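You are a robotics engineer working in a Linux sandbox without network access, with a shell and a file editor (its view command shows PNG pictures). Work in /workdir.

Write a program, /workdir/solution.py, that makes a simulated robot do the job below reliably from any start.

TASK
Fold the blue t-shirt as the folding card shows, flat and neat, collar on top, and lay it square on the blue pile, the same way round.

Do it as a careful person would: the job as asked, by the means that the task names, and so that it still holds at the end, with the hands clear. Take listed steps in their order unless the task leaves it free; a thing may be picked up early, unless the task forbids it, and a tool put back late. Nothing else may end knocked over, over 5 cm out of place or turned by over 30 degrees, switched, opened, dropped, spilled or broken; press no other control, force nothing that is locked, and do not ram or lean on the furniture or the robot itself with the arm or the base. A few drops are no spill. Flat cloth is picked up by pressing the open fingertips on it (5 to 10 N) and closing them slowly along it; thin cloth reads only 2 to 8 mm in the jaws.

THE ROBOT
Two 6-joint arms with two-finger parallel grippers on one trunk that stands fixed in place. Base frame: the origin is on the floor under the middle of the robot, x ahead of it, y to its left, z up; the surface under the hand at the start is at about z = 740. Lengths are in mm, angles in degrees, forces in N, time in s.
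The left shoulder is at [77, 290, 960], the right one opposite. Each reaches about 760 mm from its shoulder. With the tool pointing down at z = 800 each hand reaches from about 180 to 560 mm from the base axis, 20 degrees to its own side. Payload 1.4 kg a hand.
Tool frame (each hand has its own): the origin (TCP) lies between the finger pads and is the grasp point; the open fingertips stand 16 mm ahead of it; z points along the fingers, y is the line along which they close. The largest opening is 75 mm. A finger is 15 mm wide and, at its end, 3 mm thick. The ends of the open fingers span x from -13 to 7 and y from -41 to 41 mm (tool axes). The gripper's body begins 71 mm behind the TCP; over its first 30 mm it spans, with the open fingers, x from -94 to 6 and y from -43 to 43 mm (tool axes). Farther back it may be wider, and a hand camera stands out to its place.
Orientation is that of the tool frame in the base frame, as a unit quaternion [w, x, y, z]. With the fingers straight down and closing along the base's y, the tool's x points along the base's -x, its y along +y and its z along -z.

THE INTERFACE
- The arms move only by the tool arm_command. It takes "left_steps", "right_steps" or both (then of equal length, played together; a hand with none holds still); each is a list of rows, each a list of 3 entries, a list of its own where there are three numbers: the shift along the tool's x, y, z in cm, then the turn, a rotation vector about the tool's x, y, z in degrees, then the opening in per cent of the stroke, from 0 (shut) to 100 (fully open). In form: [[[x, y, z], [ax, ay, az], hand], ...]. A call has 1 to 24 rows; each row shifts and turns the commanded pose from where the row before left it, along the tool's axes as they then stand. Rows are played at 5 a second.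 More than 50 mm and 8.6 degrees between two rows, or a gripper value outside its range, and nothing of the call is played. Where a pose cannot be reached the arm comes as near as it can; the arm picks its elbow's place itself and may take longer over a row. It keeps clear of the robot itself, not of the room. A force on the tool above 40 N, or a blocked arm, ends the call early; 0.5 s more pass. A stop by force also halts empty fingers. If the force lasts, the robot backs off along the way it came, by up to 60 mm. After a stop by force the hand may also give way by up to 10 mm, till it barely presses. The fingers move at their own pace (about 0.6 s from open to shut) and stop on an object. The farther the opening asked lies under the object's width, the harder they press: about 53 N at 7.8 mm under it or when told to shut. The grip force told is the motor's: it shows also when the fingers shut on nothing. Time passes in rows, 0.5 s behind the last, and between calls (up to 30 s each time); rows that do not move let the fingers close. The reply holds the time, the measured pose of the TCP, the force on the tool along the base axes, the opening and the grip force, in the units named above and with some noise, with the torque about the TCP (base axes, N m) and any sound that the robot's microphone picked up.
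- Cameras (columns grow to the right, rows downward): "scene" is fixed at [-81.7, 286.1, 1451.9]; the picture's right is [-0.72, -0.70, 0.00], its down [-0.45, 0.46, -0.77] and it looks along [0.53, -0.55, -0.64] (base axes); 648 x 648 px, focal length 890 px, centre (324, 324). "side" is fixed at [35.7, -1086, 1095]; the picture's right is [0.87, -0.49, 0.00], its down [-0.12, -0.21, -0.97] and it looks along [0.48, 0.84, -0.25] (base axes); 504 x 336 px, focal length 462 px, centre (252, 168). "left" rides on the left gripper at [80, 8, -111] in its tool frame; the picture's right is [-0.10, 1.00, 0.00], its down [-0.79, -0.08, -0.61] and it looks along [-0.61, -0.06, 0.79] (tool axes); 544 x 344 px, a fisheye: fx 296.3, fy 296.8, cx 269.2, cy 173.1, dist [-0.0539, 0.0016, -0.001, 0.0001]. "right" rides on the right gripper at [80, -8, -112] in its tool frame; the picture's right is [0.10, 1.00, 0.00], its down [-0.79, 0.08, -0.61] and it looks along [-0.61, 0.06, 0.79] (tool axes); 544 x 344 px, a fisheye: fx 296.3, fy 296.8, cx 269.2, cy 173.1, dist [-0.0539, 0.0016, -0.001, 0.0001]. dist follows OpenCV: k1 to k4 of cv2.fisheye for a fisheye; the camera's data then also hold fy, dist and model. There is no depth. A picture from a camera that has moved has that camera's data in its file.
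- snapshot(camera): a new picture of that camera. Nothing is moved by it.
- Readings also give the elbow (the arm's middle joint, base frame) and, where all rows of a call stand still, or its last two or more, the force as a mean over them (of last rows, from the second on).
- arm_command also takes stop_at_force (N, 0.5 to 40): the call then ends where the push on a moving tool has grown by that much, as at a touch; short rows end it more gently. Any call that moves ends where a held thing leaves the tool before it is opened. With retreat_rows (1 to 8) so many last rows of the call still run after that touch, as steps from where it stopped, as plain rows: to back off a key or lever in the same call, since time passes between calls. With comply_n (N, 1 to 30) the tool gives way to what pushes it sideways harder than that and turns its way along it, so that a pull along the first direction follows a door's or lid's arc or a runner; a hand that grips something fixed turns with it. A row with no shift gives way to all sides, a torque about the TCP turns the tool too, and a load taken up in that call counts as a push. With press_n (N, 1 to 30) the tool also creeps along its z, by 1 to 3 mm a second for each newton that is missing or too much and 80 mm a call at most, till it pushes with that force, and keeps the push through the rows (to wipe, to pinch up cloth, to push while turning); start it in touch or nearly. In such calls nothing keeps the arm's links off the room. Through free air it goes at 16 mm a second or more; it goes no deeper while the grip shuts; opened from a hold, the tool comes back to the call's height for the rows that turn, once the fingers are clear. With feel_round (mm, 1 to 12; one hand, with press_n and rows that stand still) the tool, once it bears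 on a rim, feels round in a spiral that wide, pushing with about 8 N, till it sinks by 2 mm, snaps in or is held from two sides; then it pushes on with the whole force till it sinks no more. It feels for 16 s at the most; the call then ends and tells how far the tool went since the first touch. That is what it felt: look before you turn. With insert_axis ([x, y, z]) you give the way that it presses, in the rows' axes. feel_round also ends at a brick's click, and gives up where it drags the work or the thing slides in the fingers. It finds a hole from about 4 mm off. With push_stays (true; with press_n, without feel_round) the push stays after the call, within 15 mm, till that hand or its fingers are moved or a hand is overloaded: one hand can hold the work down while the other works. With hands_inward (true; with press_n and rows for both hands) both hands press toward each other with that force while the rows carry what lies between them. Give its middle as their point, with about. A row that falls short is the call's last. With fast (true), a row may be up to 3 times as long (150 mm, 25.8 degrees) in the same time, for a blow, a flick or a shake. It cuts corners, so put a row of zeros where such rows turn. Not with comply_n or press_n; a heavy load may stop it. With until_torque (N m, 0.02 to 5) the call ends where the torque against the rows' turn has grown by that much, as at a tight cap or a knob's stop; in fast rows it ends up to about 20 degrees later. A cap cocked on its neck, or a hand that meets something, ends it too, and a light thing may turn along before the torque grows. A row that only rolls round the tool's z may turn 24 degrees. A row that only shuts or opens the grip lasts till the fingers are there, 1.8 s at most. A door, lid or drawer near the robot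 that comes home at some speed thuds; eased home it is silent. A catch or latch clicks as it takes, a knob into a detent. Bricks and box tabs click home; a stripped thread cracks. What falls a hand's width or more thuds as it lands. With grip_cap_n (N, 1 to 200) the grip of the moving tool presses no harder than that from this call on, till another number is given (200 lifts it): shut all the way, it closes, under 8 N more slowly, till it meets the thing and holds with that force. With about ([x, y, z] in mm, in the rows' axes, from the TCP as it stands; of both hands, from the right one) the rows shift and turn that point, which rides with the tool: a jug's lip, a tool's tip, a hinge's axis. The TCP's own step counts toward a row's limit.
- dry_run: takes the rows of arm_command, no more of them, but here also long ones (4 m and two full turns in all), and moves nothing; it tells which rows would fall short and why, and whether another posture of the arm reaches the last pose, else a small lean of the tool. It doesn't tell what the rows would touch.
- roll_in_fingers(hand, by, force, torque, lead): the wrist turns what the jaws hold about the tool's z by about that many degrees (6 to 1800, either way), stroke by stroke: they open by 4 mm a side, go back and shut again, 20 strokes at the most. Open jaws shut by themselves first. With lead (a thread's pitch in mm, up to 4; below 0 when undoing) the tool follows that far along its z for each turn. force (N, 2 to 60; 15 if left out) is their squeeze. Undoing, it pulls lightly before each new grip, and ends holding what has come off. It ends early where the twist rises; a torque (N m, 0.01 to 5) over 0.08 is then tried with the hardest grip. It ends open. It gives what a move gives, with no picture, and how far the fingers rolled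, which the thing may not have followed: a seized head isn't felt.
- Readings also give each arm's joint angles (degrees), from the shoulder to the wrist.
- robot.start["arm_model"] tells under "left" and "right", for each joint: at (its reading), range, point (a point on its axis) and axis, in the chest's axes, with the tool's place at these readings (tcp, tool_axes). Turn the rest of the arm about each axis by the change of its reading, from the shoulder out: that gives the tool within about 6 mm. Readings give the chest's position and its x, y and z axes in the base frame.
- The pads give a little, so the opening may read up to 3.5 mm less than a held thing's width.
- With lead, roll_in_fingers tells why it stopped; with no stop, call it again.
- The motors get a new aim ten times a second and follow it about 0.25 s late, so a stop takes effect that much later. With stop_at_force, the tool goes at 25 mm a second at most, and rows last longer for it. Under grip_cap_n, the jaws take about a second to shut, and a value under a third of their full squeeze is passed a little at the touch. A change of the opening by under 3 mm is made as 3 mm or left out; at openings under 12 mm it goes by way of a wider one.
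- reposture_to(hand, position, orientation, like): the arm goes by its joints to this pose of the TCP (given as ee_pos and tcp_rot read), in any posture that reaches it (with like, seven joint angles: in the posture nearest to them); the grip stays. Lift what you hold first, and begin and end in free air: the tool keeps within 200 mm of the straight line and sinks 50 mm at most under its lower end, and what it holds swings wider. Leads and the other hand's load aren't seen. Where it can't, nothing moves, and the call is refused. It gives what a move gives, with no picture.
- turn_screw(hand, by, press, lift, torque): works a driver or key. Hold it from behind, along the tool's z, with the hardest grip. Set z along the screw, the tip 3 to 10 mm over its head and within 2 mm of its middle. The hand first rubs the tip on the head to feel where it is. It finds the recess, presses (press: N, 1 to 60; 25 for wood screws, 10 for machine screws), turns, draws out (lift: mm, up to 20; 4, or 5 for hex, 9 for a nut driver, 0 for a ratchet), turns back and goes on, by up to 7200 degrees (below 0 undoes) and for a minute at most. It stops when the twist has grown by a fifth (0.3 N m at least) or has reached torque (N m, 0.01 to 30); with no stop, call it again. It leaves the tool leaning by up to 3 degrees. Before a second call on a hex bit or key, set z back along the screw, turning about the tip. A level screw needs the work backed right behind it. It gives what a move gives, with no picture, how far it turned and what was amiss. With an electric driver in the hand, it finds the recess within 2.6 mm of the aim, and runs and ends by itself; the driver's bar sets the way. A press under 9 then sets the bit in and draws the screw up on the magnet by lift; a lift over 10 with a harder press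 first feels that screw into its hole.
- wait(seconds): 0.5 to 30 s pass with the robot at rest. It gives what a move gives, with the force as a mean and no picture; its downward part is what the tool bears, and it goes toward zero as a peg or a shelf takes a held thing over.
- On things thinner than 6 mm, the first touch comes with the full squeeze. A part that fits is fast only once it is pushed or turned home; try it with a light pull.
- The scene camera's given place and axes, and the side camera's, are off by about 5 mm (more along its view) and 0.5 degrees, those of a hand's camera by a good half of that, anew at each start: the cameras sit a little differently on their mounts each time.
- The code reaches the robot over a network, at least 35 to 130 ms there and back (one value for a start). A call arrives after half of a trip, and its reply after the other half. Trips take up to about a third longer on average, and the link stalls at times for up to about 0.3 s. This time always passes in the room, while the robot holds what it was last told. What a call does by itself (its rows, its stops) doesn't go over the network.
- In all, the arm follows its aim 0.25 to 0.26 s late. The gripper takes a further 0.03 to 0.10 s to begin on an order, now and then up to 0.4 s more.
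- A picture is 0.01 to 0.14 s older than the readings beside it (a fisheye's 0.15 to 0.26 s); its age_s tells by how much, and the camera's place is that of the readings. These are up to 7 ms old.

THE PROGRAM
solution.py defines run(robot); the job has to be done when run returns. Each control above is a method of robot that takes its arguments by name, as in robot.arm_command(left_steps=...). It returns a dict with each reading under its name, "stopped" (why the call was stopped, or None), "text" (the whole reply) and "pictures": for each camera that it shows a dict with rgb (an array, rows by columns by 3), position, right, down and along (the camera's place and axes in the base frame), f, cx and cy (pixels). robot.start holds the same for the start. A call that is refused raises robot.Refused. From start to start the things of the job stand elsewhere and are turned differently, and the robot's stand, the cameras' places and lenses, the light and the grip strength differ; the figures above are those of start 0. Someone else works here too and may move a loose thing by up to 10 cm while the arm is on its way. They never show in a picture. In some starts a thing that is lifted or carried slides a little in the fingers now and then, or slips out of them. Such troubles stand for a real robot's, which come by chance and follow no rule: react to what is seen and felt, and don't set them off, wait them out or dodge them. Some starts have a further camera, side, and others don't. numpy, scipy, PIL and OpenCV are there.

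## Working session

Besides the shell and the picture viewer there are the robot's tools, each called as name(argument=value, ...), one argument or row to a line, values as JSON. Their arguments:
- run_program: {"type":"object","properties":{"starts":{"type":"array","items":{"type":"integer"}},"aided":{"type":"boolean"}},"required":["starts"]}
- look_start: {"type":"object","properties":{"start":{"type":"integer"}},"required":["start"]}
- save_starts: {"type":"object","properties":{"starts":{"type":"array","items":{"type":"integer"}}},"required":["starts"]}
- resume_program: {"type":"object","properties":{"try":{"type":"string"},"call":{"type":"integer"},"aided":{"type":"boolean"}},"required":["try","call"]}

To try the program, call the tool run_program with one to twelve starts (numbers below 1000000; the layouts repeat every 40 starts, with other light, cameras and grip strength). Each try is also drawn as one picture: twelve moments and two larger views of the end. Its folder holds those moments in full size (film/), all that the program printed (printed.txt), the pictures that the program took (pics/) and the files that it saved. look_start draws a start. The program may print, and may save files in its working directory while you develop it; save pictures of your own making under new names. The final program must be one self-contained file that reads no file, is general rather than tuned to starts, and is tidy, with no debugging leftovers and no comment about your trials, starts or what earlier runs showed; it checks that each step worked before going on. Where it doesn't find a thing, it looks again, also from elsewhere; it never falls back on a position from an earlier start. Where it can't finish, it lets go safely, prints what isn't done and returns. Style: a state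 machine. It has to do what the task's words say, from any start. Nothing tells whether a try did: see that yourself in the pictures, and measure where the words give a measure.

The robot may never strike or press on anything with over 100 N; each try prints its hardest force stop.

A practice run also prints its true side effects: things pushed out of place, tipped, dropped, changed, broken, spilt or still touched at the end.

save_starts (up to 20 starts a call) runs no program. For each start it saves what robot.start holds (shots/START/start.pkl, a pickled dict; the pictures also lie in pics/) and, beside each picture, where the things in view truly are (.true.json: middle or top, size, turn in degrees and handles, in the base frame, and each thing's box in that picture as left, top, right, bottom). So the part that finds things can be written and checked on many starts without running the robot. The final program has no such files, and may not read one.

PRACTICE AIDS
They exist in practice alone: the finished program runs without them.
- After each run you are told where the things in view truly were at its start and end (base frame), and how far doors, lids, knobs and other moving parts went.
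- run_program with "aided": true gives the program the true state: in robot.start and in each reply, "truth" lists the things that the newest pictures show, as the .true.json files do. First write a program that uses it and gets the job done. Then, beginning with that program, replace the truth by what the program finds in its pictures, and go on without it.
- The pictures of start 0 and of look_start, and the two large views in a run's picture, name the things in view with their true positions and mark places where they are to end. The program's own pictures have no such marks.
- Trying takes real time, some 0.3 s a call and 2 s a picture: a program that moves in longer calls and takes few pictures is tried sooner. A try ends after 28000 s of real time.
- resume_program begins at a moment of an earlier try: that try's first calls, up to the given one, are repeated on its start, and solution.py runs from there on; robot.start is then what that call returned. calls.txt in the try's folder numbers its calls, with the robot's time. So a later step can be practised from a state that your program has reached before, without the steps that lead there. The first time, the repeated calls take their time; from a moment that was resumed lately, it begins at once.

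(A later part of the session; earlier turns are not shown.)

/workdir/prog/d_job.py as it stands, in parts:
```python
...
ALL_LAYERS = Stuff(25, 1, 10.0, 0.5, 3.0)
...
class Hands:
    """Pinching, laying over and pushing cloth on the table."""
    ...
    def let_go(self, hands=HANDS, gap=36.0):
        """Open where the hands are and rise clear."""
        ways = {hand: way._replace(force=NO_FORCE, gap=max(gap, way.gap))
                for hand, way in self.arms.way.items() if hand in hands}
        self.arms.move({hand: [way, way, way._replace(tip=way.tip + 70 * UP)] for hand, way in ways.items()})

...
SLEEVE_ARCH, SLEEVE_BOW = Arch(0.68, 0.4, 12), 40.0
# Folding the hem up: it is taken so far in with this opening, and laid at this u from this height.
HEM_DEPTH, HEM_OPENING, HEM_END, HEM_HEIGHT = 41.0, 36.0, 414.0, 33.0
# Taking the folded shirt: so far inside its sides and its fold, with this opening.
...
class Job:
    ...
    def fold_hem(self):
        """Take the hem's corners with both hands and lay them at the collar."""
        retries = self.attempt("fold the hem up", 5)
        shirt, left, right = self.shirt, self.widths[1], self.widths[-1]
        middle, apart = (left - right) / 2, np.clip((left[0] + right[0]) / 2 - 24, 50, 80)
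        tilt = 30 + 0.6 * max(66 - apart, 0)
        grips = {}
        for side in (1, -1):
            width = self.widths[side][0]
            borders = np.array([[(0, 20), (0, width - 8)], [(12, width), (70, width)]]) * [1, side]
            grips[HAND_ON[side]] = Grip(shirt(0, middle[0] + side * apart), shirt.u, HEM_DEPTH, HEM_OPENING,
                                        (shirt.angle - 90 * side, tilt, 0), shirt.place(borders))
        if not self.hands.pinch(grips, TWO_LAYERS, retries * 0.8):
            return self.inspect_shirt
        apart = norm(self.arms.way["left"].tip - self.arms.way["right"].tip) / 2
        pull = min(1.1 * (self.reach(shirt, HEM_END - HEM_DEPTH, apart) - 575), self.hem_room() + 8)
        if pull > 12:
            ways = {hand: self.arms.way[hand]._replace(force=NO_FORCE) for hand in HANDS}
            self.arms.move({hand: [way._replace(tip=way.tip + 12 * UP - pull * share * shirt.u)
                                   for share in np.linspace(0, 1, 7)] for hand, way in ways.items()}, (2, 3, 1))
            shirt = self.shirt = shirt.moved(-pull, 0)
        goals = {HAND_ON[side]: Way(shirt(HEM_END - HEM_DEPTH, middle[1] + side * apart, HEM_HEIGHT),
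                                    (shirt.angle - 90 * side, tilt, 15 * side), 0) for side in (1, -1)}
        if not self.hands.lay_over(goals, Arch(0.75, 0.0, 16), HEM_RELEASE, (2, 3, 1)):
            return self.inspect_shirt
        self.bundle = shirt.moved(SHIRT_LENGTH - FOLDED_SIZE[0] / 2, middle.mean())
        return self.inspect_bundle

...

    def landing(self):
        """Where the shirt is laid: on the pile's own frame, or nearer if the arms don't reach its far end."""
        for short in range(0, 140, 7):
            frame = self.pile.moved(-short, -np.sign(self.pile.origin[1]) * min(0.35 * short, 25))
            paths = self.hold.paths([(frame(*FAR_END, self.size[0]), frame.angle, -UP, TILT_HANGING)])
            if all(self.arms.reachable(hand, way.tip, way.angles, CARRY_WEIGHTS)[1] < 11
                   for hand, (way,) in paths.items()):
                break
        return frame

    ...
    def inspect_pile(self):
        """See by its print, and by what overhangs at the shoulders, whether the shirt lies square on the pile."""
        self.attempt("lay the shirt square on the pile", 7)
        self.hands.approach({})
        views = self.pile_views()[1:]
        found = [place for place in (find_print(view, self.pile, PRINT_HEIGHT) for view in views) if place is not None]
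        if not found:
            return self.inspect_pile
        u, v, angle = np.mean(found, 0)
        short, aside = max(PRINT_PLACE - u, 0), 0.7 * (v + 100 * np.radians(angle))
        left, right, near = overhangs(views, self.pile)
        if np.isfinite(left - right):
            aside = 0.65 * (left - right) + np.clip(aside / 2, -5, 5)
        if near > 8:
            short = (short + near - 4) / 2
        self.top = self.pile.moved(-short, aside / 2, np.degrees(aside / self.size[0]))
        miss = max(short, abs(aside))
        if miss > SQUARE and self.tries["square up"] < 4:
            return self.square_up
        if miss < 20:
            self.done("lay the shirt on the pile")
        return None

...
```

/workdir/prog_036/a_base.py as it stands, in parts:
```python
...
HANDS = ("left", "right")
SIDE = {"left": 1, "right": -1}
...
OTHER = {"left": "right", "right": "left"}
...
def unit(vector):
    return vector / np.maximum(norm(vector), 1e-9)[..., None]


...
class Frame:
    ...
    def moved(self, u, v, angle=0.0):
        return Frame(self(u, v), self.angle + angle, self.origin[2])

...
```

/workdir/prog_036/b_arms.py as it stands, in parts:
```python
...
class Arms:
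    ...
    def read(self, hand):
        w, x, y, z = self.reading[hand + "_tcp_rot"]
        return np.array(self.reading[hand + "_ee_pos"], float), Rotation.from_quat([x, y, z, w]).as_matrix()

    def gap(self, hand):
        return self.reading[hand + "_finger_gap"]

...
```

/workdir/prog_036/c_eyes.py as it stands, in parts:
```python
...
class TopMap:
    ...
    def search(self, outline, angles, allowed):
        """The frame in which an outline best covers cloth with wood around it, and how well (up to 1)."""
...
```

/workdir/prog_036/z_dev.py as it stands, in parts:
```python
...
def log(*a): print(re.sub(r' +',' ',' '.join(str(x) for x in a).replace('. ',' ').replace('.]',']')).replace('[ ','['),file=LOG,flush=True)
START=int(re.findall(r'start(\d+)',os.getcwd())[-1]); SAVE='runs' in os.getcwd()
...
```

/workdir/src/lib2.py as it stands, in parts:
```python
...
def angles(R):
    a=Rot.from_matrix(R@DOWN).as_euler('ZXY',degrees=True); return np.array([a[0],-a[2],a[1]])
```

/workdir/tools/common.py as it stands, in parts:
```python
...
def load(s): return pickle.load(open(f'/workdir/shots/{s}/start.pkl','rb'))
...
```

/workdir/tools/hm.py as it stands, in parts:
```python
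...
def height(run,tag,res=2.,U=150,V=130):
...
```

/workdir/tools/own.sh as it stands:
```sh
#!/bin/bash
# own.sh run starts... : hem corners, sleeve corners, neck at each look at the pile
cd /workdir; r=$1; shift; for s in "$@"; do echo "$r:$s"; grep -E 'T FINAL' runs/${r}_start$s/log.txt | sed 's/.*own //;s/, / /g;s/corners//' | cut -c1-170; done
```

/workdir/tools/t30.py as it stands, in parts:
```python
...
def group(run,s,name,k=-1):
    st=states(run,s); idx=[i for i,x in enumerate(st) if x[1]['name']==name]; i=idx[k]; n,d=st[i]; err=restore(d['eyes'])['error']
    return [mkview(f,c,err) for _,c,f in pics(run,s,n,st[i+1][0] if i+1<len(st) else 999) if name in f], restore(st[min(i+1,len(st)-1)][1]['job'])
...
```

```bash
cd /workdir; awk '/== turn_bundle/{f=1} f' runs/037_start277/log.txt | grep -E "==| T |bundle \[|shift|!|pinch t|pick_up|lay_on" | cut -c1-215; python3 tools/rv.py v/r37.png 037 "277" inspect_bundle:0 inspect_bundle:1 inspect_bundle:2 inspect_bundle:3; python3 - <<'E'
import cv2,glob,pickle,numpy as np
ims=[]
for t in ('held_left','held_right','hang_scene','lay_scene'):
    f=sorted(glob.glob('/workdir/runs/037_start277/p_%s_*.pkl'%t))[-1]; im=pickle.load(open(f,'rb'))['rgb'][:,:,::-1]
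    if 'scene' in t: im=im[100:444,104:648]
    ims.append(im)
a=np.vstack([np.hstack(ims[:2]),np.hstack(ims[2:])]); r=cv2.imread('/workdir/v/r37.png'); r=cv2.resize(r,None,fx=a.shape[0]/r.shape[0],fy=a.shape[0]/r.shape[0]); cv2.imwrite('/workdir/v/r37b.png',np.hstack([r,a]))
E
```

```text
== turn_bundle call 78 t134 real903
== inspect_bundle call 85 t151 real1077
 bundle [395.2 -24.6] 6.2 [211.8 177 197.5]
 T inspect_bundle own [[54, -52, 36], [63, 57, 42], [22, -69, 12], [26, 49, 6]] neck [95, -4, 3] corners [[-97, -93], [87, -96], [88, 83], [-113, 80]] top 57
== turn_bundle call 89 t153 real1095
== inspect_bundle call 96 t170 real1288
 bundle [397.6 -28.7] 104.2 [217.5 182.6 181.5]
 T inspect_bundle own [[65, -42, 35], [66, 69, 41], [20, -58, 12], [27, 60, 6]] neck [94, 5, 3] corners [[-111, 96], [-102, -78], [84, -87], [90, 93]] top 54
== turn_bundle call 100 t174 real1308
== inspect_bundle call 107 t189 real1483
 bundle [394.5 -28.1] 180.6 [221.6 182.6 186.6]
 T inspect_bundle own [[88, -37, 35], [73, 69, 40], [29, -62, 12], [34, 57, 6]] neck [103, 1, 3] corners [[97, 91], [-105, 89], [-92, -84], [93, -90]] top 53
== find_pile call 111 t192 real1496
== pick_up call 116 t199 real1506
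 #118 pinch t205 | r [502 -94 789] A[91 28 0] e[-3 -1 -5] r[0 -0 -0] F[0 -1 1] g74.0 | l [501 40 790] A[-89 34 0] e[-1 2 -1] r[-1 -0 0] F[0 0 2] g74.1 
 shift left [-3.4 -6.5 0 ]
 shift right [2.4 11.5 0 ]
 #121 pinch t206 | r [504 -83 783] A[91 28 0] e[4 2 0] r[-1 0 -1] F[-5 -2 2] g58.0 | l [497 34 784] A[-89 34 0] e[2 -1 4] r[-0 0 1] F[-1 1 2] g58.0 
 #124 pinch t212 | r [490 -83 745] A[91 28 0] e[6 3 3] r[-1 1 0] F[5 -0 7] g5.7 | l [483 34 746] A[-89 34 0] e[3 -4 -2] r[1 1 -0] F[5 -1 6] g3.0 
== inspect_bundle call 127 t214 real1671
 bundle [396.7 -25.1] 180.3 [221.6 171.2 185.6]
 T inspect_bundle own [[95, -37, 31], [69, 78, 41], [32, -58, 12], [35, 60, 6]] neck [103, 6, 3] corners [[95, 96], [-102, 88], [-91, -73], [95, -86]] top 48
== find_pile call 131 t218 real1685
== pick_up call 136 t224 real1695
 #138 pinch t230 | r [504 -86 789] A[90 28 0] e[3 -3 -0] r[0 -0 -0] F[0 0 2] g74.7 | l [503 37 790] A[-90 34 0] e[3 1 -1] r[-1 -0 0] F[-0 0 1] g75.0 
 shift left [-8.5 -2 0 ]
 shift right [-0.5 2.5 0 ]
 #141 pinch t232 | r [503 -84 783] A[90 28 0] e[-1 1 -2] r[1 0 -1] F[2 -0 1] g57.8 | l [495 35 784] A[-90 34 0] e[-4 -0 -6] r[-1 -0 -0] F[4 -1 -0] g58.0 
 #144 pinch t238 | r [489 -84 745] A[90 28 0] e[-1 4 3] r[-0 1 0] F[4 -0 8] g5.8 | l [480 35 746] A[-90 34 0] e[-1 -1 -2] r[1 1 -0] F[6 -1 6] g3.3 
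 #147 pick_up t240 | r [395 -89 1057] A[89 29 -5] e[-5 -1 2] r[0 1 0] F[0 0 -0] g5.8 | l [394 38 1053] A[-89 34 0] e[7 -2 1] r[0 1 1] F[-0 1 -0] g3.1 
== carry_to_pile call 147 t240 real1875
 T hang own [[75, 110, 42], [66, -48, 87], [99, 49, 96], [102, 55, 44]] neck [115, 1, 40] corners [[60, -64], [116, -90], [167, 106], [63, 110]] top 258
== lay_on_pile call 151 t245 real1956
 #153 lay_on_pile t253 | r [301 -448 822] A[82 9 10] e[1 4 -1] r[1 2 -1] F[0 2 3] g5.5 | l [295 -321 822] A[-86 46 2] e[2 -2 5] r[-0 1 0] F[-1 4 0] g3.1 
 T lay own [[65, 105, -33], [31, -49, 11], [44, 33, 6], [93, 53, 1]] neck [102, -38, 2] corners [[-98, -87], [105, -94], [83, 126], [-84, 85]] top 41
== inspect_pile call 155 t256 real2115
 T FINAL own [[65, 105, -35], [32, -49, 10], [45, 34, 6], [93, 53, 1]] neck [103, -37, 2] corners [[74, -122], [85, 125], [-88, 87], [-116, -80]] top 36
```

View /workdir/v/r37b.png

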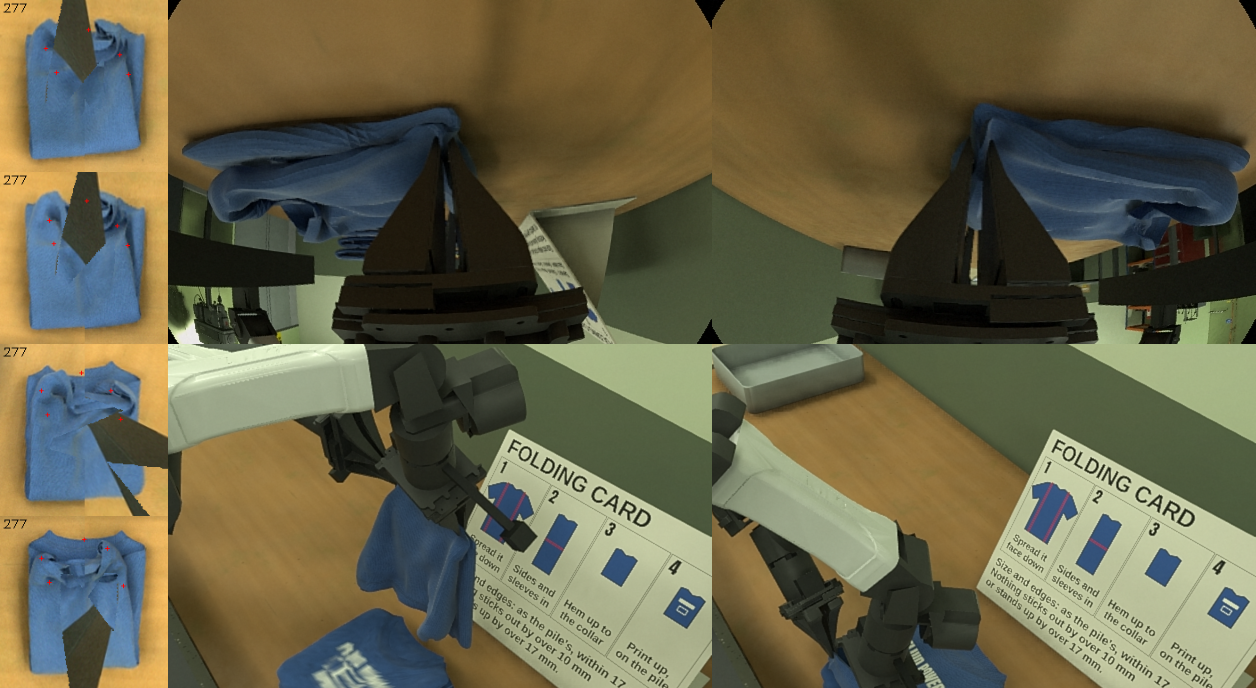

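```bash
cd /workdir; cat > tools/t50.py <<'E'
import re,glob,sys
import numpy as np
for d in sorted(glob.glob('/workdir/runs/03[0-9]_start*')):
    try: L=open(d+'/log.txt').read()
    except: continue
    out=[]
    for name in('fold_hem','pick_up'):
        g=[]
        for blk in re.findall(r'== %s.*?(?=\n== )'%name,L,re.S):
            p=re.findall(r' pinch t.*?g([\d.]+) \|.*?g([\d.]+)',blk)
            if p: g.append('%s/%s'%p[-1])
        out.append(' '.join(g))
    f=re.findall(r'T lay own (.*?) neck (.*?) corners (.*?) top',L)
    if not f: continue
    own=np.array(eval(f[-1][0])); c=np.array(eval(f[-1][2])); far=c[np.argsort(-c[:,0])[:2]]
    print(d[-12:].replace('_start',':'),'hem',out[0].ljust(16),'fold',out[1].ljust(16),'w',abs(far[0,1]-far[1,1]),'hemv',own[0,1],own[1,1],'z',own[:,2].min())
E
python3 tools/t50.py
```

```text
s/031:1 hem 7.8/2.7          fold 5.1/4.5          w 160 hemv 75 -71 z 15
/031:14 hem 4.8/3.6          fold 4.1/4.3          w 194 hemv 80 -65 z 10
/031:20 hem 2.8/7.0          fold 6.6/4.5          w 181 hemv 46 -51 z 5
/031:31 hem 7.2/4.2          fold 6.1/7.2          w 203 hemv 55 -99 z 9
/031:33 hem 2.6/1.9 5.0/2.4  fold 6.0/6.7          w 197 hemv 79 -106 z 1
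/031:42 hem 6.2/5.5          fold 5.9/4.7          w 210 hemv 73 -83 z 6
/031:48 hem 5.1/5.4          fold 6.3/7.2          w 200 hemv 74 -75 z 5
s/031:5 hem 5.9/2.4 7.6/2.5  fold 6.0/6.4          w 175 hemv 31 -64 z 8
/031:55 hem 6.7/1.8 6.1/2.8  fold 5.2/4.3          w 198 hemv 93 -59 z 6
/031:62 hem 6.1/2.4 5.8/3.4  fold 4.8/3.7          w 138 hemv 17 -82 z 2
/031:72 hem 4.0/3.4          fold 4.8/5.0          w 166 hemv 102 -20 z -4
/031:75 hem 5.2/4.5          fold 6.8/6.1          w 178 hemv 63 -62 z 9
/032:10 hem 6.8/5.8          fold 6.5/4.3          w 215 hemv 53 -119 z -7
/032:11 hem 5.4/6.8          fold 6.8/6.2          w 180 hemv 67 -73 z 10
/032:12 hem 7.2/3.2          fold 5.0/6.1          w 191 hemv 47 -105 z 6
/032:13 hem 7.1/6.1          fold 5.4/3.7          w 164 hemv 40 -54 z 7
/032:16 hem 6.3/2.2 7.6/2.7  fold 6.8/6.8          w 141 hemv 31 -19 z 7
/032:18 hem 5.3/5.6          fold 6.1/4.2          w 185 hemv 49 -52 z 9
/032:19 hem 6.5/4.7          fold 6.2/6.5          w 199 hemv 63 -89 z 6
/032:22 hem 5.8/0.0 6.3/1.5 6.3/1.7 fold 5.9/3.4          w 212 hemv 87 -79 z 1
/032:26 hem 6.3/2.1 7.0/5.5  fold 6.5/6.1          w 199 hemv 77 -89 z 6
/032:27 hem 5.4/4.6          fold 6.0/5.2          w 168 hemv 47 -46 z 7
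/032:33 hem 4.8/2.4 5.8/4.8  fold 5.3/3.6          w 242 hemv 103 -109 z -31
s/032:9 hem 6.1/5.3          fold 6.5/6.1          w 157 hemv 27 -57 z 5
035:206 hem 3.9/3.3          fold 6.6/3.6          w 200 hemv 42 -65 z 5
035:209 hem 6.3/6.6          fold 6.3/6.6          w 188 hemv 66 -3 z 3
035:210 hem 5.8/4.8          fold 6.1/6.4          w 178 hemv 25 -60 z 2
035:213 hem 5.9/2.7          fold 6.9/6.3          w 176 hemv 46 -31 z 17
035:216 hem 7.6/7.2          fold 6.8/5.3          w 189 hemv 59 -33 z 12
035:219 hem 3.4/3.4          fold 6.5/6.5          w 169 hemv 36 -60 z 2
035:220 hem 5.0/3.6          fold 6.9/4.0          w 159 hemv 53 -43 z -47
035:221 hem 4.6/4.0          fold 6.8/7.2          w 192 hemv 48 -60 z 8
035:222 hem 3.6/6.8          fold 7.0/6.8          w 175 hemv 54 -41 z 10
035:226 hem 4.9/5.5          fold 6.2/7.0          w 191 hemv 51 -58 z 3
035:230 hem 6.6/4.6          fold 6.1/5.0          w 186 hemv 20 -51 z 23
035:233 hem 7.0/2.2 6.7/1.8  fold 7.0/3.7          w 238 hemv 109 -107 z -4
037:249 hem 5.6/6.1          fold 7.5/6.6          w 185 hemv 34 -49 z 6
037:253 hem 6.1/6.1          fold 4.8/5.1          w 170 hemv 33 -50 z 9
037:256 hem 6.7/4.1          fold 5.5/4.4          w 182 hemv 32 6 z 6
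037:259 hem 7.4/5.5          fold 6.3/6.3          w 185 hemv 57 -59 z 3
037:260 hem 4.8/3.6          fold 5.9/5.1          w 184 hemv 74 -15 z 10
037:262 hem 4.1/4.1          fold 5.2/4.3          w 186 hemv 51 -30 z 7
037:276 hem 5.8/6.1          fold 6.1/7.0          w 162 hemv 55 -35 z 4
037:277 hem 5.5/2.4 5.8/4.6  fold 5.7/3.0 5.8/3.3  w 220 hemv 105 -49 z -33
037:279 hem 5.9/2.6          fold 6.2/6.6          w 182 hemv 39 -48 z 13
037:281 hem 5.4/1.9 6.4/2.6  fold 6.1/5.1          w 172 hemv 20 -78 z 6
037:375 hem 5.2/4.4          fold 4.8/6.8          w 189 hemv 82 -43 z 7
037:393 hem 4.3/6.8          fold 6.1/5.4          w 191 hemv 62 -54 z 5
```

```bash
cd /workdir; cat > tools/t51.py <<'E'
import re,glob,sys
import numpy as np
np.set_printoptions(precision=2,suppress=True,linewidth=200)
num=lambda s:[float(x) for x in re.findall(r'-?[\d.]+',s)]
D={}
for d in sorted(glob.glob('/workdir/runs/03[1-9]_start*')):
    try: L=open(d+'/log.txt').read()
    except: continue
    er=re.findall(r' errors (\[.*?\]) (\[.*?\])',L)
    if not er: continue
    er={'l':num(er[-1][0]),'r':num(er[-1][1])}
    for name in('fold_hem','pick_up'):
        for k,blk in enumerate(re.findall(r'== %s.*?(?=\n== )'%name,L,re.S)):
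            ls=[l for l in blk.split('\n') if ' pinch t' in l]; bs=[l for l in blk.split('\n') if ' bear t' in l]
            if len(ls)<3 or not bs: continue
            for h in 'lr':
                def get(l):
                    m=re.search(r'\| %s (\[.*?\]) A(\[.*?\]) e(\[.*?\]) r(\[.*?\]) F(\[.*?\]) g([\d.]+)'%h,l); return [num(x) for x in m.groups()]
                p=get(ls[-1]); b=get(bs[-1]); sh=num(re.search(r'shift %s\w+ (.*)'%h,blk).group(1))
                if len(sh)<2: continue
                s=1 if h=='l' else -1
                D.setdefault((name,h),[]).append([p[5][0],p[0][0],p[0][1],p[1][1],p[1][2],sh[0],s*sh[1],b[2][2],b[2][2]-p[2][2],p[2][0],s*p[2][1],b[4][2],p[4][2],p[3][2],b[3][2],p[3][1],*er[h][3:6],len(bs)])
N='gap x y tilt lean shx shOut ez dez ex eOut Fb Fp rlean rleanB rtilt j4 j5 j6 nb'.split()
for k,v in D.items():
    v=np.array(v); print(k,len(v)); print('  '+' '.join('%s %.1f±%.1f(%.2f)'%(n,v[:,i].mean(),v[:,i].std(),np.corrcoef(v[:,0],v[:,i])[0,1]) for i,n in enumerate(N)))
E
python3 tools/t51.py 2>/dev/null
```

```text
('fold_hem', 'l') 60
  gap 4.0±1.7(1.00) x 282.9±18.5(-0.01) y 84.3±59.4(-0.09) tilt 35.0±4.0(0.14) lean -0.1±0.5(-0.02) shx 5.4±4.9(-0.18) shOut -11.9±5.8(0.42) ez 2.6±1.5(0.29) dez 0.2±0.6(-0.25) ex 1.2±3.4(0.10) eOut -6.8±2.8(-0.04) Fb 9.4±0.9(0.00) Fp 7.4±1.6(-0.04) rlean -0.1±0.8(0.13) rleanB -0.1±0.7(0.24) rtilt 1.2±0.8(0.03) j4 -0.1±2.0(-0.05) j5 -0.1±1.2(0.08) j6 0.3±1.6(0.01) nb 2.2±0.5(-0.12)
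('fold_hem', 'r') 60
  gap 5.8±1.2(1.00) x 281.7±20.8(0.09) y -15.6±51.8(0.04) tilt 35.6±3.7(0.01) lean 0.0±0.0(nan) shx -3.6±4.6(0.06) shOut -2.3±4.4(-0.09) ez 4.1±2.1(0.08) dez -0.2±0.7(0.02) ex 3.1±3.0(0.18) eOut -7.7±3.3(-0.03) Fb 9.3±1.1(0.07) Fp 8.3±1.0(0.11) rlean -0.6±1.1(-0.21) rleanB -0.6±0.8(-0.08) rtilt 1.2±0.6(0.06) j4 -0.8±2.2(0.08) j5 -0.2±1.3(-0.18) j6 0.5±2.8(-0.09) nb 2.2±0.5(0.17)
('pick_up', 'l') 49
  gap 5.4±1.3(1.00) x 487.4±9.7(-0.24) y 29.9±9.0(-0.11) tilt 34.0±0.3(0.12) lean 0.0±0.0(nan) shx -2.5±6.5(-0.40) shOut -6.3±5.0(-0.12) ez -0.7±3.9(0.10) dez -1.5±0.8(-0.28) ex 1.7±3.7(-0.35) eOut -4.1±2.5(-0.06) Fb 9.5±1.2(0.21) Fp 6.7±1.1(0.16) rlean -0.6±0.9(-0.45) rleanB -0.8±0.5(-0.39) rtilt 1.3±0.7(0.23) j4 -0.2±1.9(-0.05) j5 -0.1±1.3(-0.06) j6 0.2±1.7(0.18) nb 2.4±0.5(0.14)
('pick_up', 'r') 49
  gap 6.0±0.7(1.00) x 481.7±7.8(-0.25) y -83.1±8.1(-0.04) tilt 28.0±0.0(nan) lean 0.0±0.0(nan) shx -7.0±5.9(-0.38) shOut -7.5±4.2(0.03) ez 0.5±4.8(-0.14) dez -1.0±0.8(-0.10) ex 2.1±4.5(-0.27) eOut -3.2±2.5(0.20) Fb 9.5±0.9(-0.04) Fp 6.9±1.3(0.18) rlean 0.6±0.9(0.31) rleanB 0.8±0.5(0.15) rtilt 1.0±0.6(-0.26) j4 -0.6±2.2(0.10) j5 -0.2±1.3(-0.03) j6 0.6±2.8(-0.01) nb 2.4±0.5(0.12)
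```

```bash
cd /workdir; python3 - <<'E'
import cv2,glob,pickle,numpy as np
rows=[]
for run,s,g in(('037',277,2.4),('037',279,2.6),('035',213,2.7),('037',249,6.1),('037',393,6.8)):
    d='/workdir/runs/%s_start%d/'%(run,s); ims=[]
    n=int(sorted(glob.glob(d+'p_held_left_*.pkl'))[0][-7:-4])
    for t in('hover_left','held_left','hover_right','held_right'):
        fs=[f for f in sorted(glob.glob(d+'p_%s_*.pkl'%t)) if int(f[-7:-4])<=n+1]
        im=pickle.load(open(fs[-1],'rb'))['rgb'][:,:,::-1][30:260,110:434].astype(np.float32); im=np.clip(im*min(3,200/np.percentile(im.max(2),85)),0,255).astype(np.uint8).copy()
        cv2.putText(im,'%d %s %s'%(s,t,g),(3,14),0,.45,(255,255,255),1); ims.append(im)
    rows.append(np.hstack(ims))
cv2.imwrite('v/h37.png',np.vstack(rows))
E
```

```text
(no output)
```

View /workdir/v/h37.png

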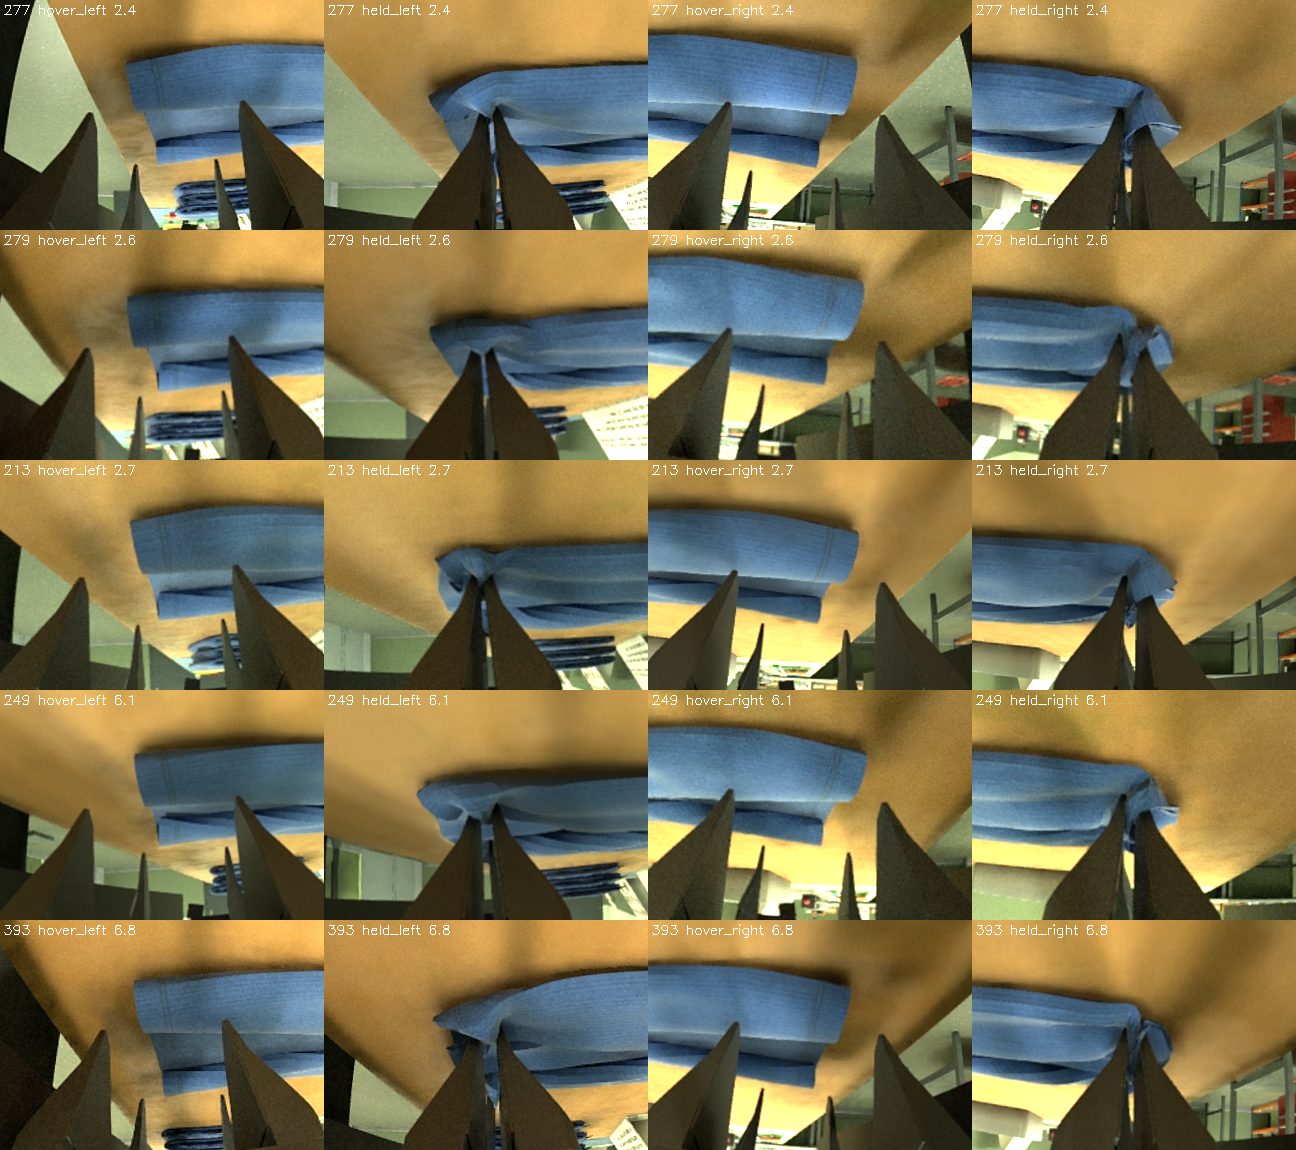

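```bash
cd /workdir; tools/own.sh 037 259 262 249 279 260 375 | cut -c1-220; cat tools/t42.py | head -30
```

```text
037:259
[[67 56 3] [54 -59 17] [56 23 7] [21 -78 24]] neck [92 -29 2]  [[-116 -75] [65 -122] [100 61] [-100 66]] top 38
[[61 69 3] [58 -52 10] [54 35 6] [29 -64 19]] neck [96 -6 2]  [[-114 -77] [80 -106] [93 82] [-107 65]] top 37
[[60 73 4] [60 -50 10] [52 38 6] [33 -59 18]] neck [97 2 2]  [[-111 -77] [78 -105] [91 89] [-103 71]] top 37
037:262
[[43 36 2] [46 -51 7] [44 26 16] [38 -50 17]] neck [81 -7 2]  [[61 -105] [72 73] [-113 80] [-131 -64]] top 40
[[47 47 2] [55 -42 6] [49 35 15] [50 -39 15]] neck [92 4 2]  [[69 -102] [72 92] [-111 79] [-120 -66]] top 41
037:249
[[33 35 5] [34 -48 21] [18 41 25] [-3 -65 26]] neck [51 -1 2]  [[-146 -63] [40 -97] [50 87] [-142 74]] top 44
[[35 38 2] [50 -48 10] [27 42 15] [14 -63 19]] neck [80 0 2]  [[-122 -71] [64 -90] [75 92] [-124 84]] top 43
[[35 38 2] [50 -47 7] [29 43 14] [20 -62 21]] neck [86 4 2]  [[-117 -74] [71 -85] [79 94] [-120 84]] top 43
037:279
[[31 39 23] [17 -48 12] [-1 68 20] [0 -44 30]] neck [52 24 4]  [[-147 -66] [53 -75] [38 106] [-152 79]] top 37
[[67 25 16] [36 -56 6] [32 58 15] [18 -50 12]] neck [82 15 3]  [[69 -85] [77 95] [-119 87] [-132 -61]] top 34
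[[69 22 7] [36 -56 7] [34 58 12] [19 -51 12]] neck [84 14 2]  [[71 -86] [81 94] [-118 88] [-131 -60]] top 34
037:260
[[-121 78 3] [-35 -17 8] [-84 53 1] [-70 -30 19]] neck [19 15 2]  [[-2 -76] [-4 94] [-213 65] [-166 -86]] top 35
[[-122 82 0] [-31 -14 6] [-62 54 1] [-30 -25 12]] neck [73 8 2]  [[74 -47] [47 94] [-175 84] [-145 -78]] top 38
[[-123 81 -1] [-28 -13 4] [-38 51 1] [-3 -29 6]] neck [100 -6 2]  [[99 -62] [80 80] [-160 89] [-141 -77]] top 36
[[-121 82 -2] [-28 -14 4] [-30 50 1] [6 -30 5]] neck [108 -10 2]  [[108 -64] [88 78] [-153 89] [-136 -83]] top 34
037:375
[[83 82 5] [67 -44 14] [38 48 10] [21 -28 15]] neck [84 -3 8]  [[87 -83] [84 107] [-108 79] [-100 -81]] top 41
[[83 82 5] [70 -51 10] [39 48 5] [21 -27 13]] neck [94 -5 4]  [[93 -86] [84 106] [-106 79] [-100 -82]] top 37
import sys,json; sys.path.insert(0,'/workdir/tools'); from dv import *
class R: pass
for s in range(40):
    T=None
    for f in glob.glob(f'/workdir/shots/{s}/**/*.true.json',recursive=True):
        j=json.load(open(f)); j=j if isinstance(j,list) else j.get('things',j)
        for t in j:
            if 'folded' in t['name'] and t['centre'][2]>785: T=t
    if T is None: print(s,'none'); continue
    P=Frame(T['centre'],T['yaw']+90,802); r=R(); r.start=pickle.load(open(f'/workdir/shots/{s}/start.pkl','rb')); A=Arms(r)
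    def far(du,dv,ang=0):
        F=P.moved(-du,dv,ang)
        for far in range(122,-100,-4):
            if all(A.reachable(h,F(far,66*sd,222),(F.angle-90*sd,TILT_HANGING[HANDS.index(h)],0),CARRY_WEIGHTS)[1]<11 for h,sd in SIDE.items()): return far
    f0=far(0,0)
    if f0<122: print(s,P.origin[:2],round(P.angle),f0,[(k,far(*k)) for k in((14,10),(28,10),(28,20),(45,20),(60,20),(45,30),(60,30),(0,30))])
```

```bash
cd /workdir; python3 - <<'E'
p='prog/d_job.py'; s=open(p).read()
s=s.replace('''# Folding the hem up: it is taken so far in with this opening, and laid at this u from this height.
HEM_DEPTH, HEM_OPENING, HEM_END, HEM_HEIGHT = 41.0, 36.0, 414.0, 33.0''','''# Folding the hem up: it is taken so far inside its sides and its edge, with this opening,
# and laid at this u from this height.
HEM_INSET, HEM_DEPTH, HEM_OPENING, HEM_END, HEM_HEIGHT = 15.0, 41.0, 36.0, 414.0, 33.0''')
s=s.replace("np.clip((left[0] + right[0]) / 2 - 24, 50, 80)","np.clip((left[0] + right[0]) / 2 - HEM_INSET, 50, 85)")
s=s.replace('''            frame = self.pile.moved(-short, -np.sign(self.pile.origin[1]) * min(0.35 * short, 25))
''','''            frame = self.off_pile(short, -np.sign(self.pile.origin[1]) * min(0.6 * short, 45))
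''')
s=s.replace('''    def landing(self):
''','''    def off_pile(self, short, aside):
        """The frame of a shirt that lies short of the pile's, with its collar end off to the left."""
        return self.pile.moved(-short, aside / 2, np.degrees(aside / self.size[0]))

    def landing(self):
''')
s=s.replace("self.top = self.pile.moved(-short, aside / 2, np.degrees(aside / self.size[0]))","self.top = self.off_pile(short, aside)")
s=s.replace("for short in range(0, 140, 7):","for short in range(0, 120, 5):")
open(p,'w').write(s)
E
cat > var/v38.py <<'E'
ORDER=[277,206,233,33,22,13,62,220,14,55,281,16]
_p2=Hands.pinch; DONE=[]
def trial(s,grips,stuff,harder=0.0,*a):
    if stuff is not ALL_LAYERS or DONE: return _p2(s,grips,stuff,harder,*a)
    DONE.append(1); k=ORDER.index(START); names=['lean+','deep','force','out','lean-']; names=(names[k%5:]+names[:k%5])[::1 if k<6 else -1]
    for n in names:
        g={}
        for h,x in grips.items():
            if n.startswith('lean'): x=x._replace(angles=(*x.angles[:2],SIDE[h]*(4 if n=='lean+' else -4)))
            if n=='deep': x=x._replace(depth=x.depth+7)
            if n=='out': x=x._replace(edge=x.edge+9*unit(x.edge-grips[OTHER[h]].edge))
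            g[h]=x
        last=n==names[-1]
        r=_p2(s,g,stuff._replace(force=stuff.force+4*(n=='force'),thinnest=3 if last else -1),harder,*a)
        log('  TRIAL',n,*([s.arms.gap(h) for h in HANDS] if r else ['fail']))
        if r and not last: s.let_go()
    return r
Hands.pinch=trial
def variant(): log('VARIANT',0)
E
tools/mk.sh var/v38.py
```

```text
(no output)
```

run_program(
  starts=[277,206,233,33,22,13,62,220,14,55,281,16],
  aided=true,
)

```text
start 277: the program ran to its end; ended at 278 s after 189 calls; force stops 0; side effects: none; picture: runs/038_start277/film.png
truly, at the start (base frame, mm): blue t-shirt middle [499.0, 69.0, 742.0], its own corners (two of the hem, then the upper outer ends) [[280.0, -113.0, 742.0], [256.0, 219.0, 742.0], [596.0, 329.0, 743.0], [632.0, -174.0, 743.0]], the middle of its top edge [701.0, 84.0, 742.0], 100% lying open; folded blue t-shirt middle [380.0, -378.0, 792.0], turned -87.0 degrees; folded blue t-shirt middle [392.0, -376.0, 771.0], turned -86.0 degrees; folded blue t-shirt middle [386.0, -373.0, 750.0], turned -88.0 degrees
truly, at the end (base frame, mm): blue t-shirt middle [366.0, -378.0, 815.0], its own corners (two of the hem, then the upper outer ends) [[457.0, -315.0, 810.0], [470.0, -423.0, 809.0], [422.0, -341.0, 814.0], [415.0, -431.0, 818.0]], the middle of its top edge [472.0, -382.0, 808.0], 26% lying open; folded blue t-shirt middle [380.0, -378.0, 792.0], turned -87.0 degrees; folded blue t-shirt middle [392.0, -376.0, 771.0], turned -86.0 degrees; folded blue t-shirt middle [386.0, -373.0, 750.0], turned -88.0 degrees

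start 206: the program ran to its end; ended at 297 s after 189 calls; force stops 0; side effects: none; picture: runs/038_start206/film.png
truly, at the start (base frame, mm): blue t-shirt middle [477.0, 68.0, 742.0], its own corners (two of the hem, then the upper outer ends) [[283.0, -141.0, 742.0], [217.0, 186.0, 742.0], [540.0, 338.0, 743.0], [639.0, -156.0, 743.0]], the middle of its top edge [676.0, 108.0, 742.0], 100% lying open; folded blue t-shirt middle [351.0, -439.0, 792.0], turned -90.0 degrees; folded blue t-shirt middle [364.0, -440.0, 771.0], turned -89.0 degrees; folded blue t-shirt middle [356.0, -437.0, 750.0], turned -91.0 degrees
truly, at the end (base frame, mm): blue t-shirt middle [328.0, -435.0, 816.0], its own corners (two of the hem, then the upper outer ends) [[433.0, -400.0, 804.0], [415.0, -462.0, 812.0], [372.0, -402.0, 817.0], [385.0, -488.0, 817.0]], the middle of its top edge [433.0, -448.0, 807.0], 25% lying open; folded blue t-shirt middle [351.0, -439.0, 792.0], turned -90.0 degrees; folded blue t-shirt middle [364.0, -440.0, 771.0], turned -89.0 degrees; folded blue t-shirt middle [356.0, -437.0, 750.0], turned -91.0 degrees; folding card middle [633.0, -501.0, 873.0], turned -91.0 degrees

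start 233: the program ran to its end; ended at 298 s after 197 calls; force stops 0; side effects: none; picture: runs/038_start233/film.png
truly, at the start (base frame, mm): blue t-shirt middle [432.0, 162.0, 742.0], its own corners (two of the hem, then the upper outer ends) [[239.0, -48.0, 742.0], [172.0, 279.0, 742.0], [494.0, 432.0, 743.0], [595.0, -62.0, 743.0]], the middle of its top edge [631.0, 203.0, 742.0], 100% lying open; folded blue t-shirt middle [310.0, -328.0, 792.0], turned -84.0 degrees; folded blue t-shirt middle [323.0, -323.0, 771.0], turned -83.0 degrees; folded blue t-shirt middle [316.0, -320.0, 750.0], turned -85.0 degrees
truly, at the end (base frame, mm): blue t-shirt middle [293.0, -333.0, 816.0], its own corners (two of the hem, then the upper outer ends) [[375.0, -259.0, 805.0], [382.0, -381.0, 813.0], [340.0, -277.0, 815.0], [350.0, -389.0, 820.0]], the middle of its top edge [403.0, -319.0, 804.0], 26% lying open; folded blue t-shirt middle [310.0, -327.0, 792.0], turned -84.0 degrees; folded blue t-shirt middle [323.0, -323.0, 771.0], turned -83.0 degrees; folded blue t-shirt middle [316.0, -320.0, 750.0], turned -85.0 degrees; folding card middle [660.0, -441.0, 873.0], turned -80.0 degrees

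start 33: the program ran to its end; ended at 339 s after 224 calls; force stops 0; side effects: none; picture: runs/038_start33/film.png
truly, at the start (base frame, mm): blue t-shirt middle [432.0, 162.0, 742.0], its own corners (two of the hem, then the upper outer ends) [[239.0, -47.0, 742.0], [172.0, 279.0, 742.0], [494.0, 433.0, 743.0], [595.0, -62.0, 743.0]], the middle of its top edge [631.0, 203.0, 742.0], 100% lying open; folded blue t-shirt middle [310.0, -327.0, 792.0], turned -84.0 degrees; folded blue t-shirt middle [323.0, -323.0, 771.0], turned -83.0 degrees; folded blue t-shirt middle [316.0, -320.0, 750.0], turned -85.0 degrees
truly, at the end (base frame, mm): blue t-shirt middle [297.0, -335.0, 816.0], its own corners (two of the hem, then the upper outer ends) [[376.0, -254.0, 809.0], [386.0, -379.0, 808.0], [341.0, -277.0, 816.0], [350.0, -383.0, 821.0]], the middle of its top edge [403.0, -315.0, 805.0], 26% lying open; folded blue t-shirt middle [311.0, -328.0, 792.0], turned -84.0 degrees; folded blue t-shirt middle [323.0, -323.0, 771.0], turned -83.0 degrees; folded blue t-shirt middle [316.0, -320.0, 750.0], turned -85.0 degrees; folding card middle [636.0, -432.0, 873.0], turned -75.0 degrees

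start 22: the program ran to its end; ended at 258 s after 173 calls; force stops 0; side effects: none; picture: runs/038_start22/film.png
truly, at the start (base frame, mm): blue t-shirt middle [470.0, 10.0, 742.0], its own corners (two of the hem, then the upper outer ends) [[279.0, -202.0, 742.0], [209.0, 124.0, 742.0], [529.0, 281.0, 743.0], [635.0, -212.0, 743.0]], the middle of its top edge [668.0, 53.0, 742.0], 100% lying open; folded blue t-shirt middle [364.0, -456.0, 792.0], turned -109.0 degrees; folded blue t-shirt middle [371.0, -463.0, 771.0], turned -108.0 degrees; folded blue t-shirt middle [367.0, -454.0, 750.0], turned -111.0 degrees
truly, at the end (base frame, mm): blue t-shirt middle [362.0, -463.0, 817.0], its own corners (two of the hem, then the upper outer ends) [[449.0, -457.0, 809.0], [403.0, -547.0, 811.0], [434.0, -461.0, 820.0], [413.0, -519.0, 821.0]], the middle of its top edge [439.0, -483.0, 805.0], 25% lying open; folded blue t-shirt middle [364.0, -456.0, 792.0], turned -109.0 degrees; folded blue t-shirt middle [372.0, -463.0, 771.0], turned -108.0 degrees; folded blue t-shirt middle [367.0, -454.0, 750.0], turned -111.0 degrees; grey tote middle [596.0, 600.0, 777.0], turned 0.0 degrees; folding card middle [715.0, -432.0, 873.0], turned -89.0 degrees

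start 13: the program ran to its end; ended at 280 s after 181 calls; force stops 0; side effects: none; picture: runs/038_start13/film.png
truly, at the start (base frame, mm): blue t-shirt middle [474.0, 47.0, 742.0], its own corners (two of the hem, then the upper outer ends) [[229.0, -98.0, 742.0], [258.0, 234.0, 742.0], [611.0, 288.0, 743.0], [566.0, -214.0, 743.0]], the middle of its top edge [676.0, 29.0, 742.0], 100% lying open; folded blue t-shirt middle [400.0, -386.0, 792.0], turned -107.0 degrees; folded blue t-shirt middle [408.0, -394.0, 771.0], turned -106.0 degrees; folded blue t-shirt middle [403.0, -385.0, 750.0], turned -109.0 degrees
truly, at the end (base frame, mm): blue t-shirt middle [376.0, -378.0, 817.0], its own corners (two of the hem, then the upper outer ends) [[458.0, -335.0, 804.0], [454.0, -440.0, 804.0], [416.0, -317.0, 819.0], [423.0, -440.0, 817.0]], the middle of its top edge [486.0, -409.0, 804.0], 24% lying open; folded blue t-shirt middle [400.0, -387.0, 792.0], turned -107.0 degrees; folded blue t-shirt middle [408.0, -394.0, 771.0], turned -106.0 degrees; folded blue t-shirt middle [403.0, -385.0, 750.0], turned -109.0 degrees

start 62: the program ran to its end; ended at 298 s after 188 calls; force stops 1, the hardest at 40 N; side effects: none; picture: runs/038_start62/film.png
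truly, at the start (base frame, mm): blue t-shirt middle [470.0, 10.0, 742.0], its own corners (two of the hem, then the upper outer ends) [[279.0, -202.0, 742.0], [209.0, 124.0, 742.0], [529.0, 281.0, 743.0], [635.0, -212.0, 743.0]], the middle of its top edge [668.0, 53.0, 742.0], 100% lying open; folded blue t-shirt middle [364.0, -456.0, 792.0], turned -109.0 degrees; folded blue t-shirt middle [371.0, -463.0, 771.0], turned -108.0 degrees; folded blue t-shirt middle [367.0, -454.0, 750.0], turned -111.0 degrees
truly, at the end (base frame, mm): blue t-shirt middle [343.0, -452.0, 817.0], its own corners (two of the hem, then the upper outer ends) [[417.0, -443.0, 806.0], [403.0, -517.0, 804.0], [411.0, -411.0, 816.0], [383.0, -533.0, 817.0]], the middle of its top edge [456.0, -490.0, 804.0], 26% lying open; folded blue t-shirt middle [364.0, -456.0, 792.0], turned -109.0 degrees; folded blue t-shirt middle [372.0, -463.0, 771.0], turned -108.0 degrees; folded blue t-shirt middle [367.0, -454.0, 750.0], turned -111.0 degrees; grey tote middle [596.0, 600.0, 777.0], turned 0.0 degrees; folding card middle [721.0, -430.0, 873.0], turned -91.0 degrees

start 220: the program ran to its end; ended at 332 s after 219 calls; force stops 0; side effects: none; picture: runs/038_start220/film.png
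truly, at the start (base frame, mm): blue t-shirt middle [422.0, 16.0, 742.0], its own corners (two of the hem, then the upper outer ends) [[209.0, -175.0, 742.0], [174.0, 156.0, 742.0], [510.0, 279.0, 743.0], [563.0, -223.0, 743.0]], the middle of its top edge [624.0, 37.0, 742.0], 100% lying open; folded blue t-shirt middle [379.0, -488.0, 792.0], turned -102.0 degrees; folded blue t-shirt middle [388.0, -499.0, 771.0], turned -101.0 degrees; folded blue t-shirt middle [383.0, -491.0, 750.0], turned -104.0 degrees
truly, at the end (base frame, mm): blue t-shirt middle [332.0, -473.0, 808.0], its own corners (two of the hem, then the upper outer ends) [[361.0, -388.0, 779.0], [405.0, -548.0, 806.0], [397.0, -444.0, 803.0], [385.0, -530.0, 813.0]], the middle of its top edge [459.0, -489.0, 804.0], 28% lying open; folded blue t-shirt middle [379.0, -489.0, 792.0], turned -102.0 degrees; folded blue t-shirt middle [388.0, -499.0, 771.0], turned -101.0 degrees; folded blue t-shirt middle [383.0, -491.0, 750.0], turned -104.0 degrees; folding card middle [686.0, -494.0, 873.0], turned -86.0 degrees; grey tote middle [596.0, 600.0, 777.0], turned 0.0 degrees

start 14: the program ran to its end; ended at 270 s after 186 calls; force stops 0; side effects: none; picture: runs/038_start14/film.png
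truly, at the start (base frame, mm): blue t-shirt middle [513.0, 46.0, 742.0], its own corners (two of the hem, then the upper outer ends) [[333.0, -175.0, 742.0], [246.0, 146.0, 742.0], [558.0, 320.0, 743.0], [690.0, -167.0, 743.0]], the middle of its top edge [709.0, 100.0, 742.0], 100% lying open; folded blue t-shirt middle [347.0, -374.0, 792.0], turned -90.0 degrees; folded blue t-shirt middle [359.0, -375.0, 771.0], turned -89.0 degrees; folded blue t-shirt middle [351.0, -372.0, 750.0], turned -92.0 degrees
truly, at the end (base frame, mm): blue t-shirt middle [332.0, -376.0, 817.0], its own corners (two of the hem, then the upper outer ends) [[425.0, -315.0, 812.0], [420.0, -455.0, 805.0], [390.0, -315.0, 817.0], [389.0, -435.0, 820.0]], the middle of its top edge [444.0, -376.0, 804.0], 26% lying open; folded blue t-shirt middle [347.0, -374.0, 792.0], turned -90.0 degrees; folded blue t-shirt middle [359.0, -375.0, 771.0], turned -89.0 degrees; folded blue t-shirt middle [351.0, -372.0, 750.0], turned -92.0 degrees

start 55: the program ran to its end; ended at 302 s after 186 calls; force stops 0; side effects: none; picture: runs/038_start55/film.png
truly, at the start (base frame, mm): blue t-shirt middle [462.0, 138.0, 742.0], its own corners (two of the hem, then the upper outer ends) [[215.0, -4.0, 742.0], [249.0, 327.0, 742.0], [602.0, 378.0, 743.0], [551.0, -124.0, 743.0]], the middle of its top edge [664.0, 118.0, 742.0], 100% lying open; folded blue t-shirt middle [327.0, -326.0, 792.0], turned -113.0 degrees; folded blue t-shirt middle [335.0, -331.0, 771.0], turned -112.0 degrees; folded blue t-shirt middle [331.0, -321.0, 750.0], turned -114.0 degrees
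truly, at the end (base frame, mm): blue t-shirt middle [307.0, -320.0, 818.0], its own corners (two of the hem, then the upper outer ends) [[387.0, -294.0, 804.0], [387.0, -369.0, 811.0], [376.0, -300.0, 817.0], [348.0, -379.0, 827.0]], the middle of its top edge [406.0, -382.0, 804.0], 27% lying open; folded blue t-shirt middle [327.0, -326.0, 792.0], turned -113.0 degrees; folded blue t-shirt middle [335.0, -331.0, 771.0], turned -112.0 degrees; folded blue t-shirt middle [331.0, -321.0, 750.0], turned -114.0 degrees; folding card middle [652.0, -420.0, 873.0], turned -101.0 degrees

start 281: the program ran to its end; ended at 352 s after 244 calls; force stops 0; side effects: none; picture: runs/038_start281/film.png
truly, at the start (base frame, mm): blue t-shirt middle [561.0, 158.0, 742.0], its own corners (two of the hem, then the upper outer ends) [[331.0, -11.0, 742.0], [328.0, 322.0, 742.0], [674.0, 411.0, 743.0], [678.0, -94.0, 743.0]], the middle of its top edge [764.0, 160.0, 742.0], 100% lying open; folded blue t-shirt middle [428.0, -342.0, 792.0], turned -94.0 degrees; folded blue t-shirt middle [438.0, -346.0, 771.0], turned -92.0 degrees; folded blue t-shirt middle [432.0, -342.0, 750.0], turned -95.0 degrees
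truly, at the end (base frame, mm): blue t-shirt middle [416.0, -333.0, 816.0], its own corners (two of the hem, then the upper outer ends) [[493.0, -314.0, 804.0], [492.0, -405.0, 807.0], [502.0, -296.0, 811.0], [470.0, -374.0, 818.0]], the middle of its top edge [535.0, -333.0, 804.0], 28% lying open; folded blue t-shirt middle [428.0, -342.0, 792.0], turned -94.0 degrees; folded blue t-shirt middle [438.0, -346.0, 771.0], turned -92.0 degrees; folded blue t-shirt middle [432.0, -342.0, 750.0], turned -95.0 degrees

start 16: the program ran to its end; ended at 299 s after 206 calls; force stops 0; side effects: none; picture: runs/038_start16/film.png
truly, at the start (base frame, mm): blue t-shirt middle [505.0, -29.0, 742.0], its own corners (two of the hem, then the upper outer ends) [[283.0, -208.0, 742.0], [264.0, 124.0, 742.0], [605.0, 230.0, 743.0], [634.0, -274.0, 743.0]], the middle of its top edge [708.0, -17.0, 742.0], 100% lying open; folded blue t-shirt middle [401.0, -421.0, 792.0], turned -94.0 degrees; folded blue t-shirt middle [411.0, -426.0, 771.0], turned -93.0 degrees; folded blue t-shirt middle [405.0, -422.0, 750.0], turned -96.0 degrees
truly, at the end (base frame, mm): blue t-shirt middle [373.0, -417.0, 818.0], its own corners (two of the hem, then the upper outer ends) [[446.0, -386.0, 804.0], [479.0, -471.0, 809.0], [408.0, -361.0, 816.0], [419.0, -468.0, 819.0]], the middle of its top edge [491.0, -428.0, 804.0], 24% lying open; folded blue t-shirt middle [401.0, -421.0, 792.0], turned -94.0 degrees; folded blue t-shirt middle [411.0, -426.0, 771.0], turned -93.0 degrees; folded blue t-shirt middle [405.0, -422.0, 750.0], turned -96.0 degrees
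```

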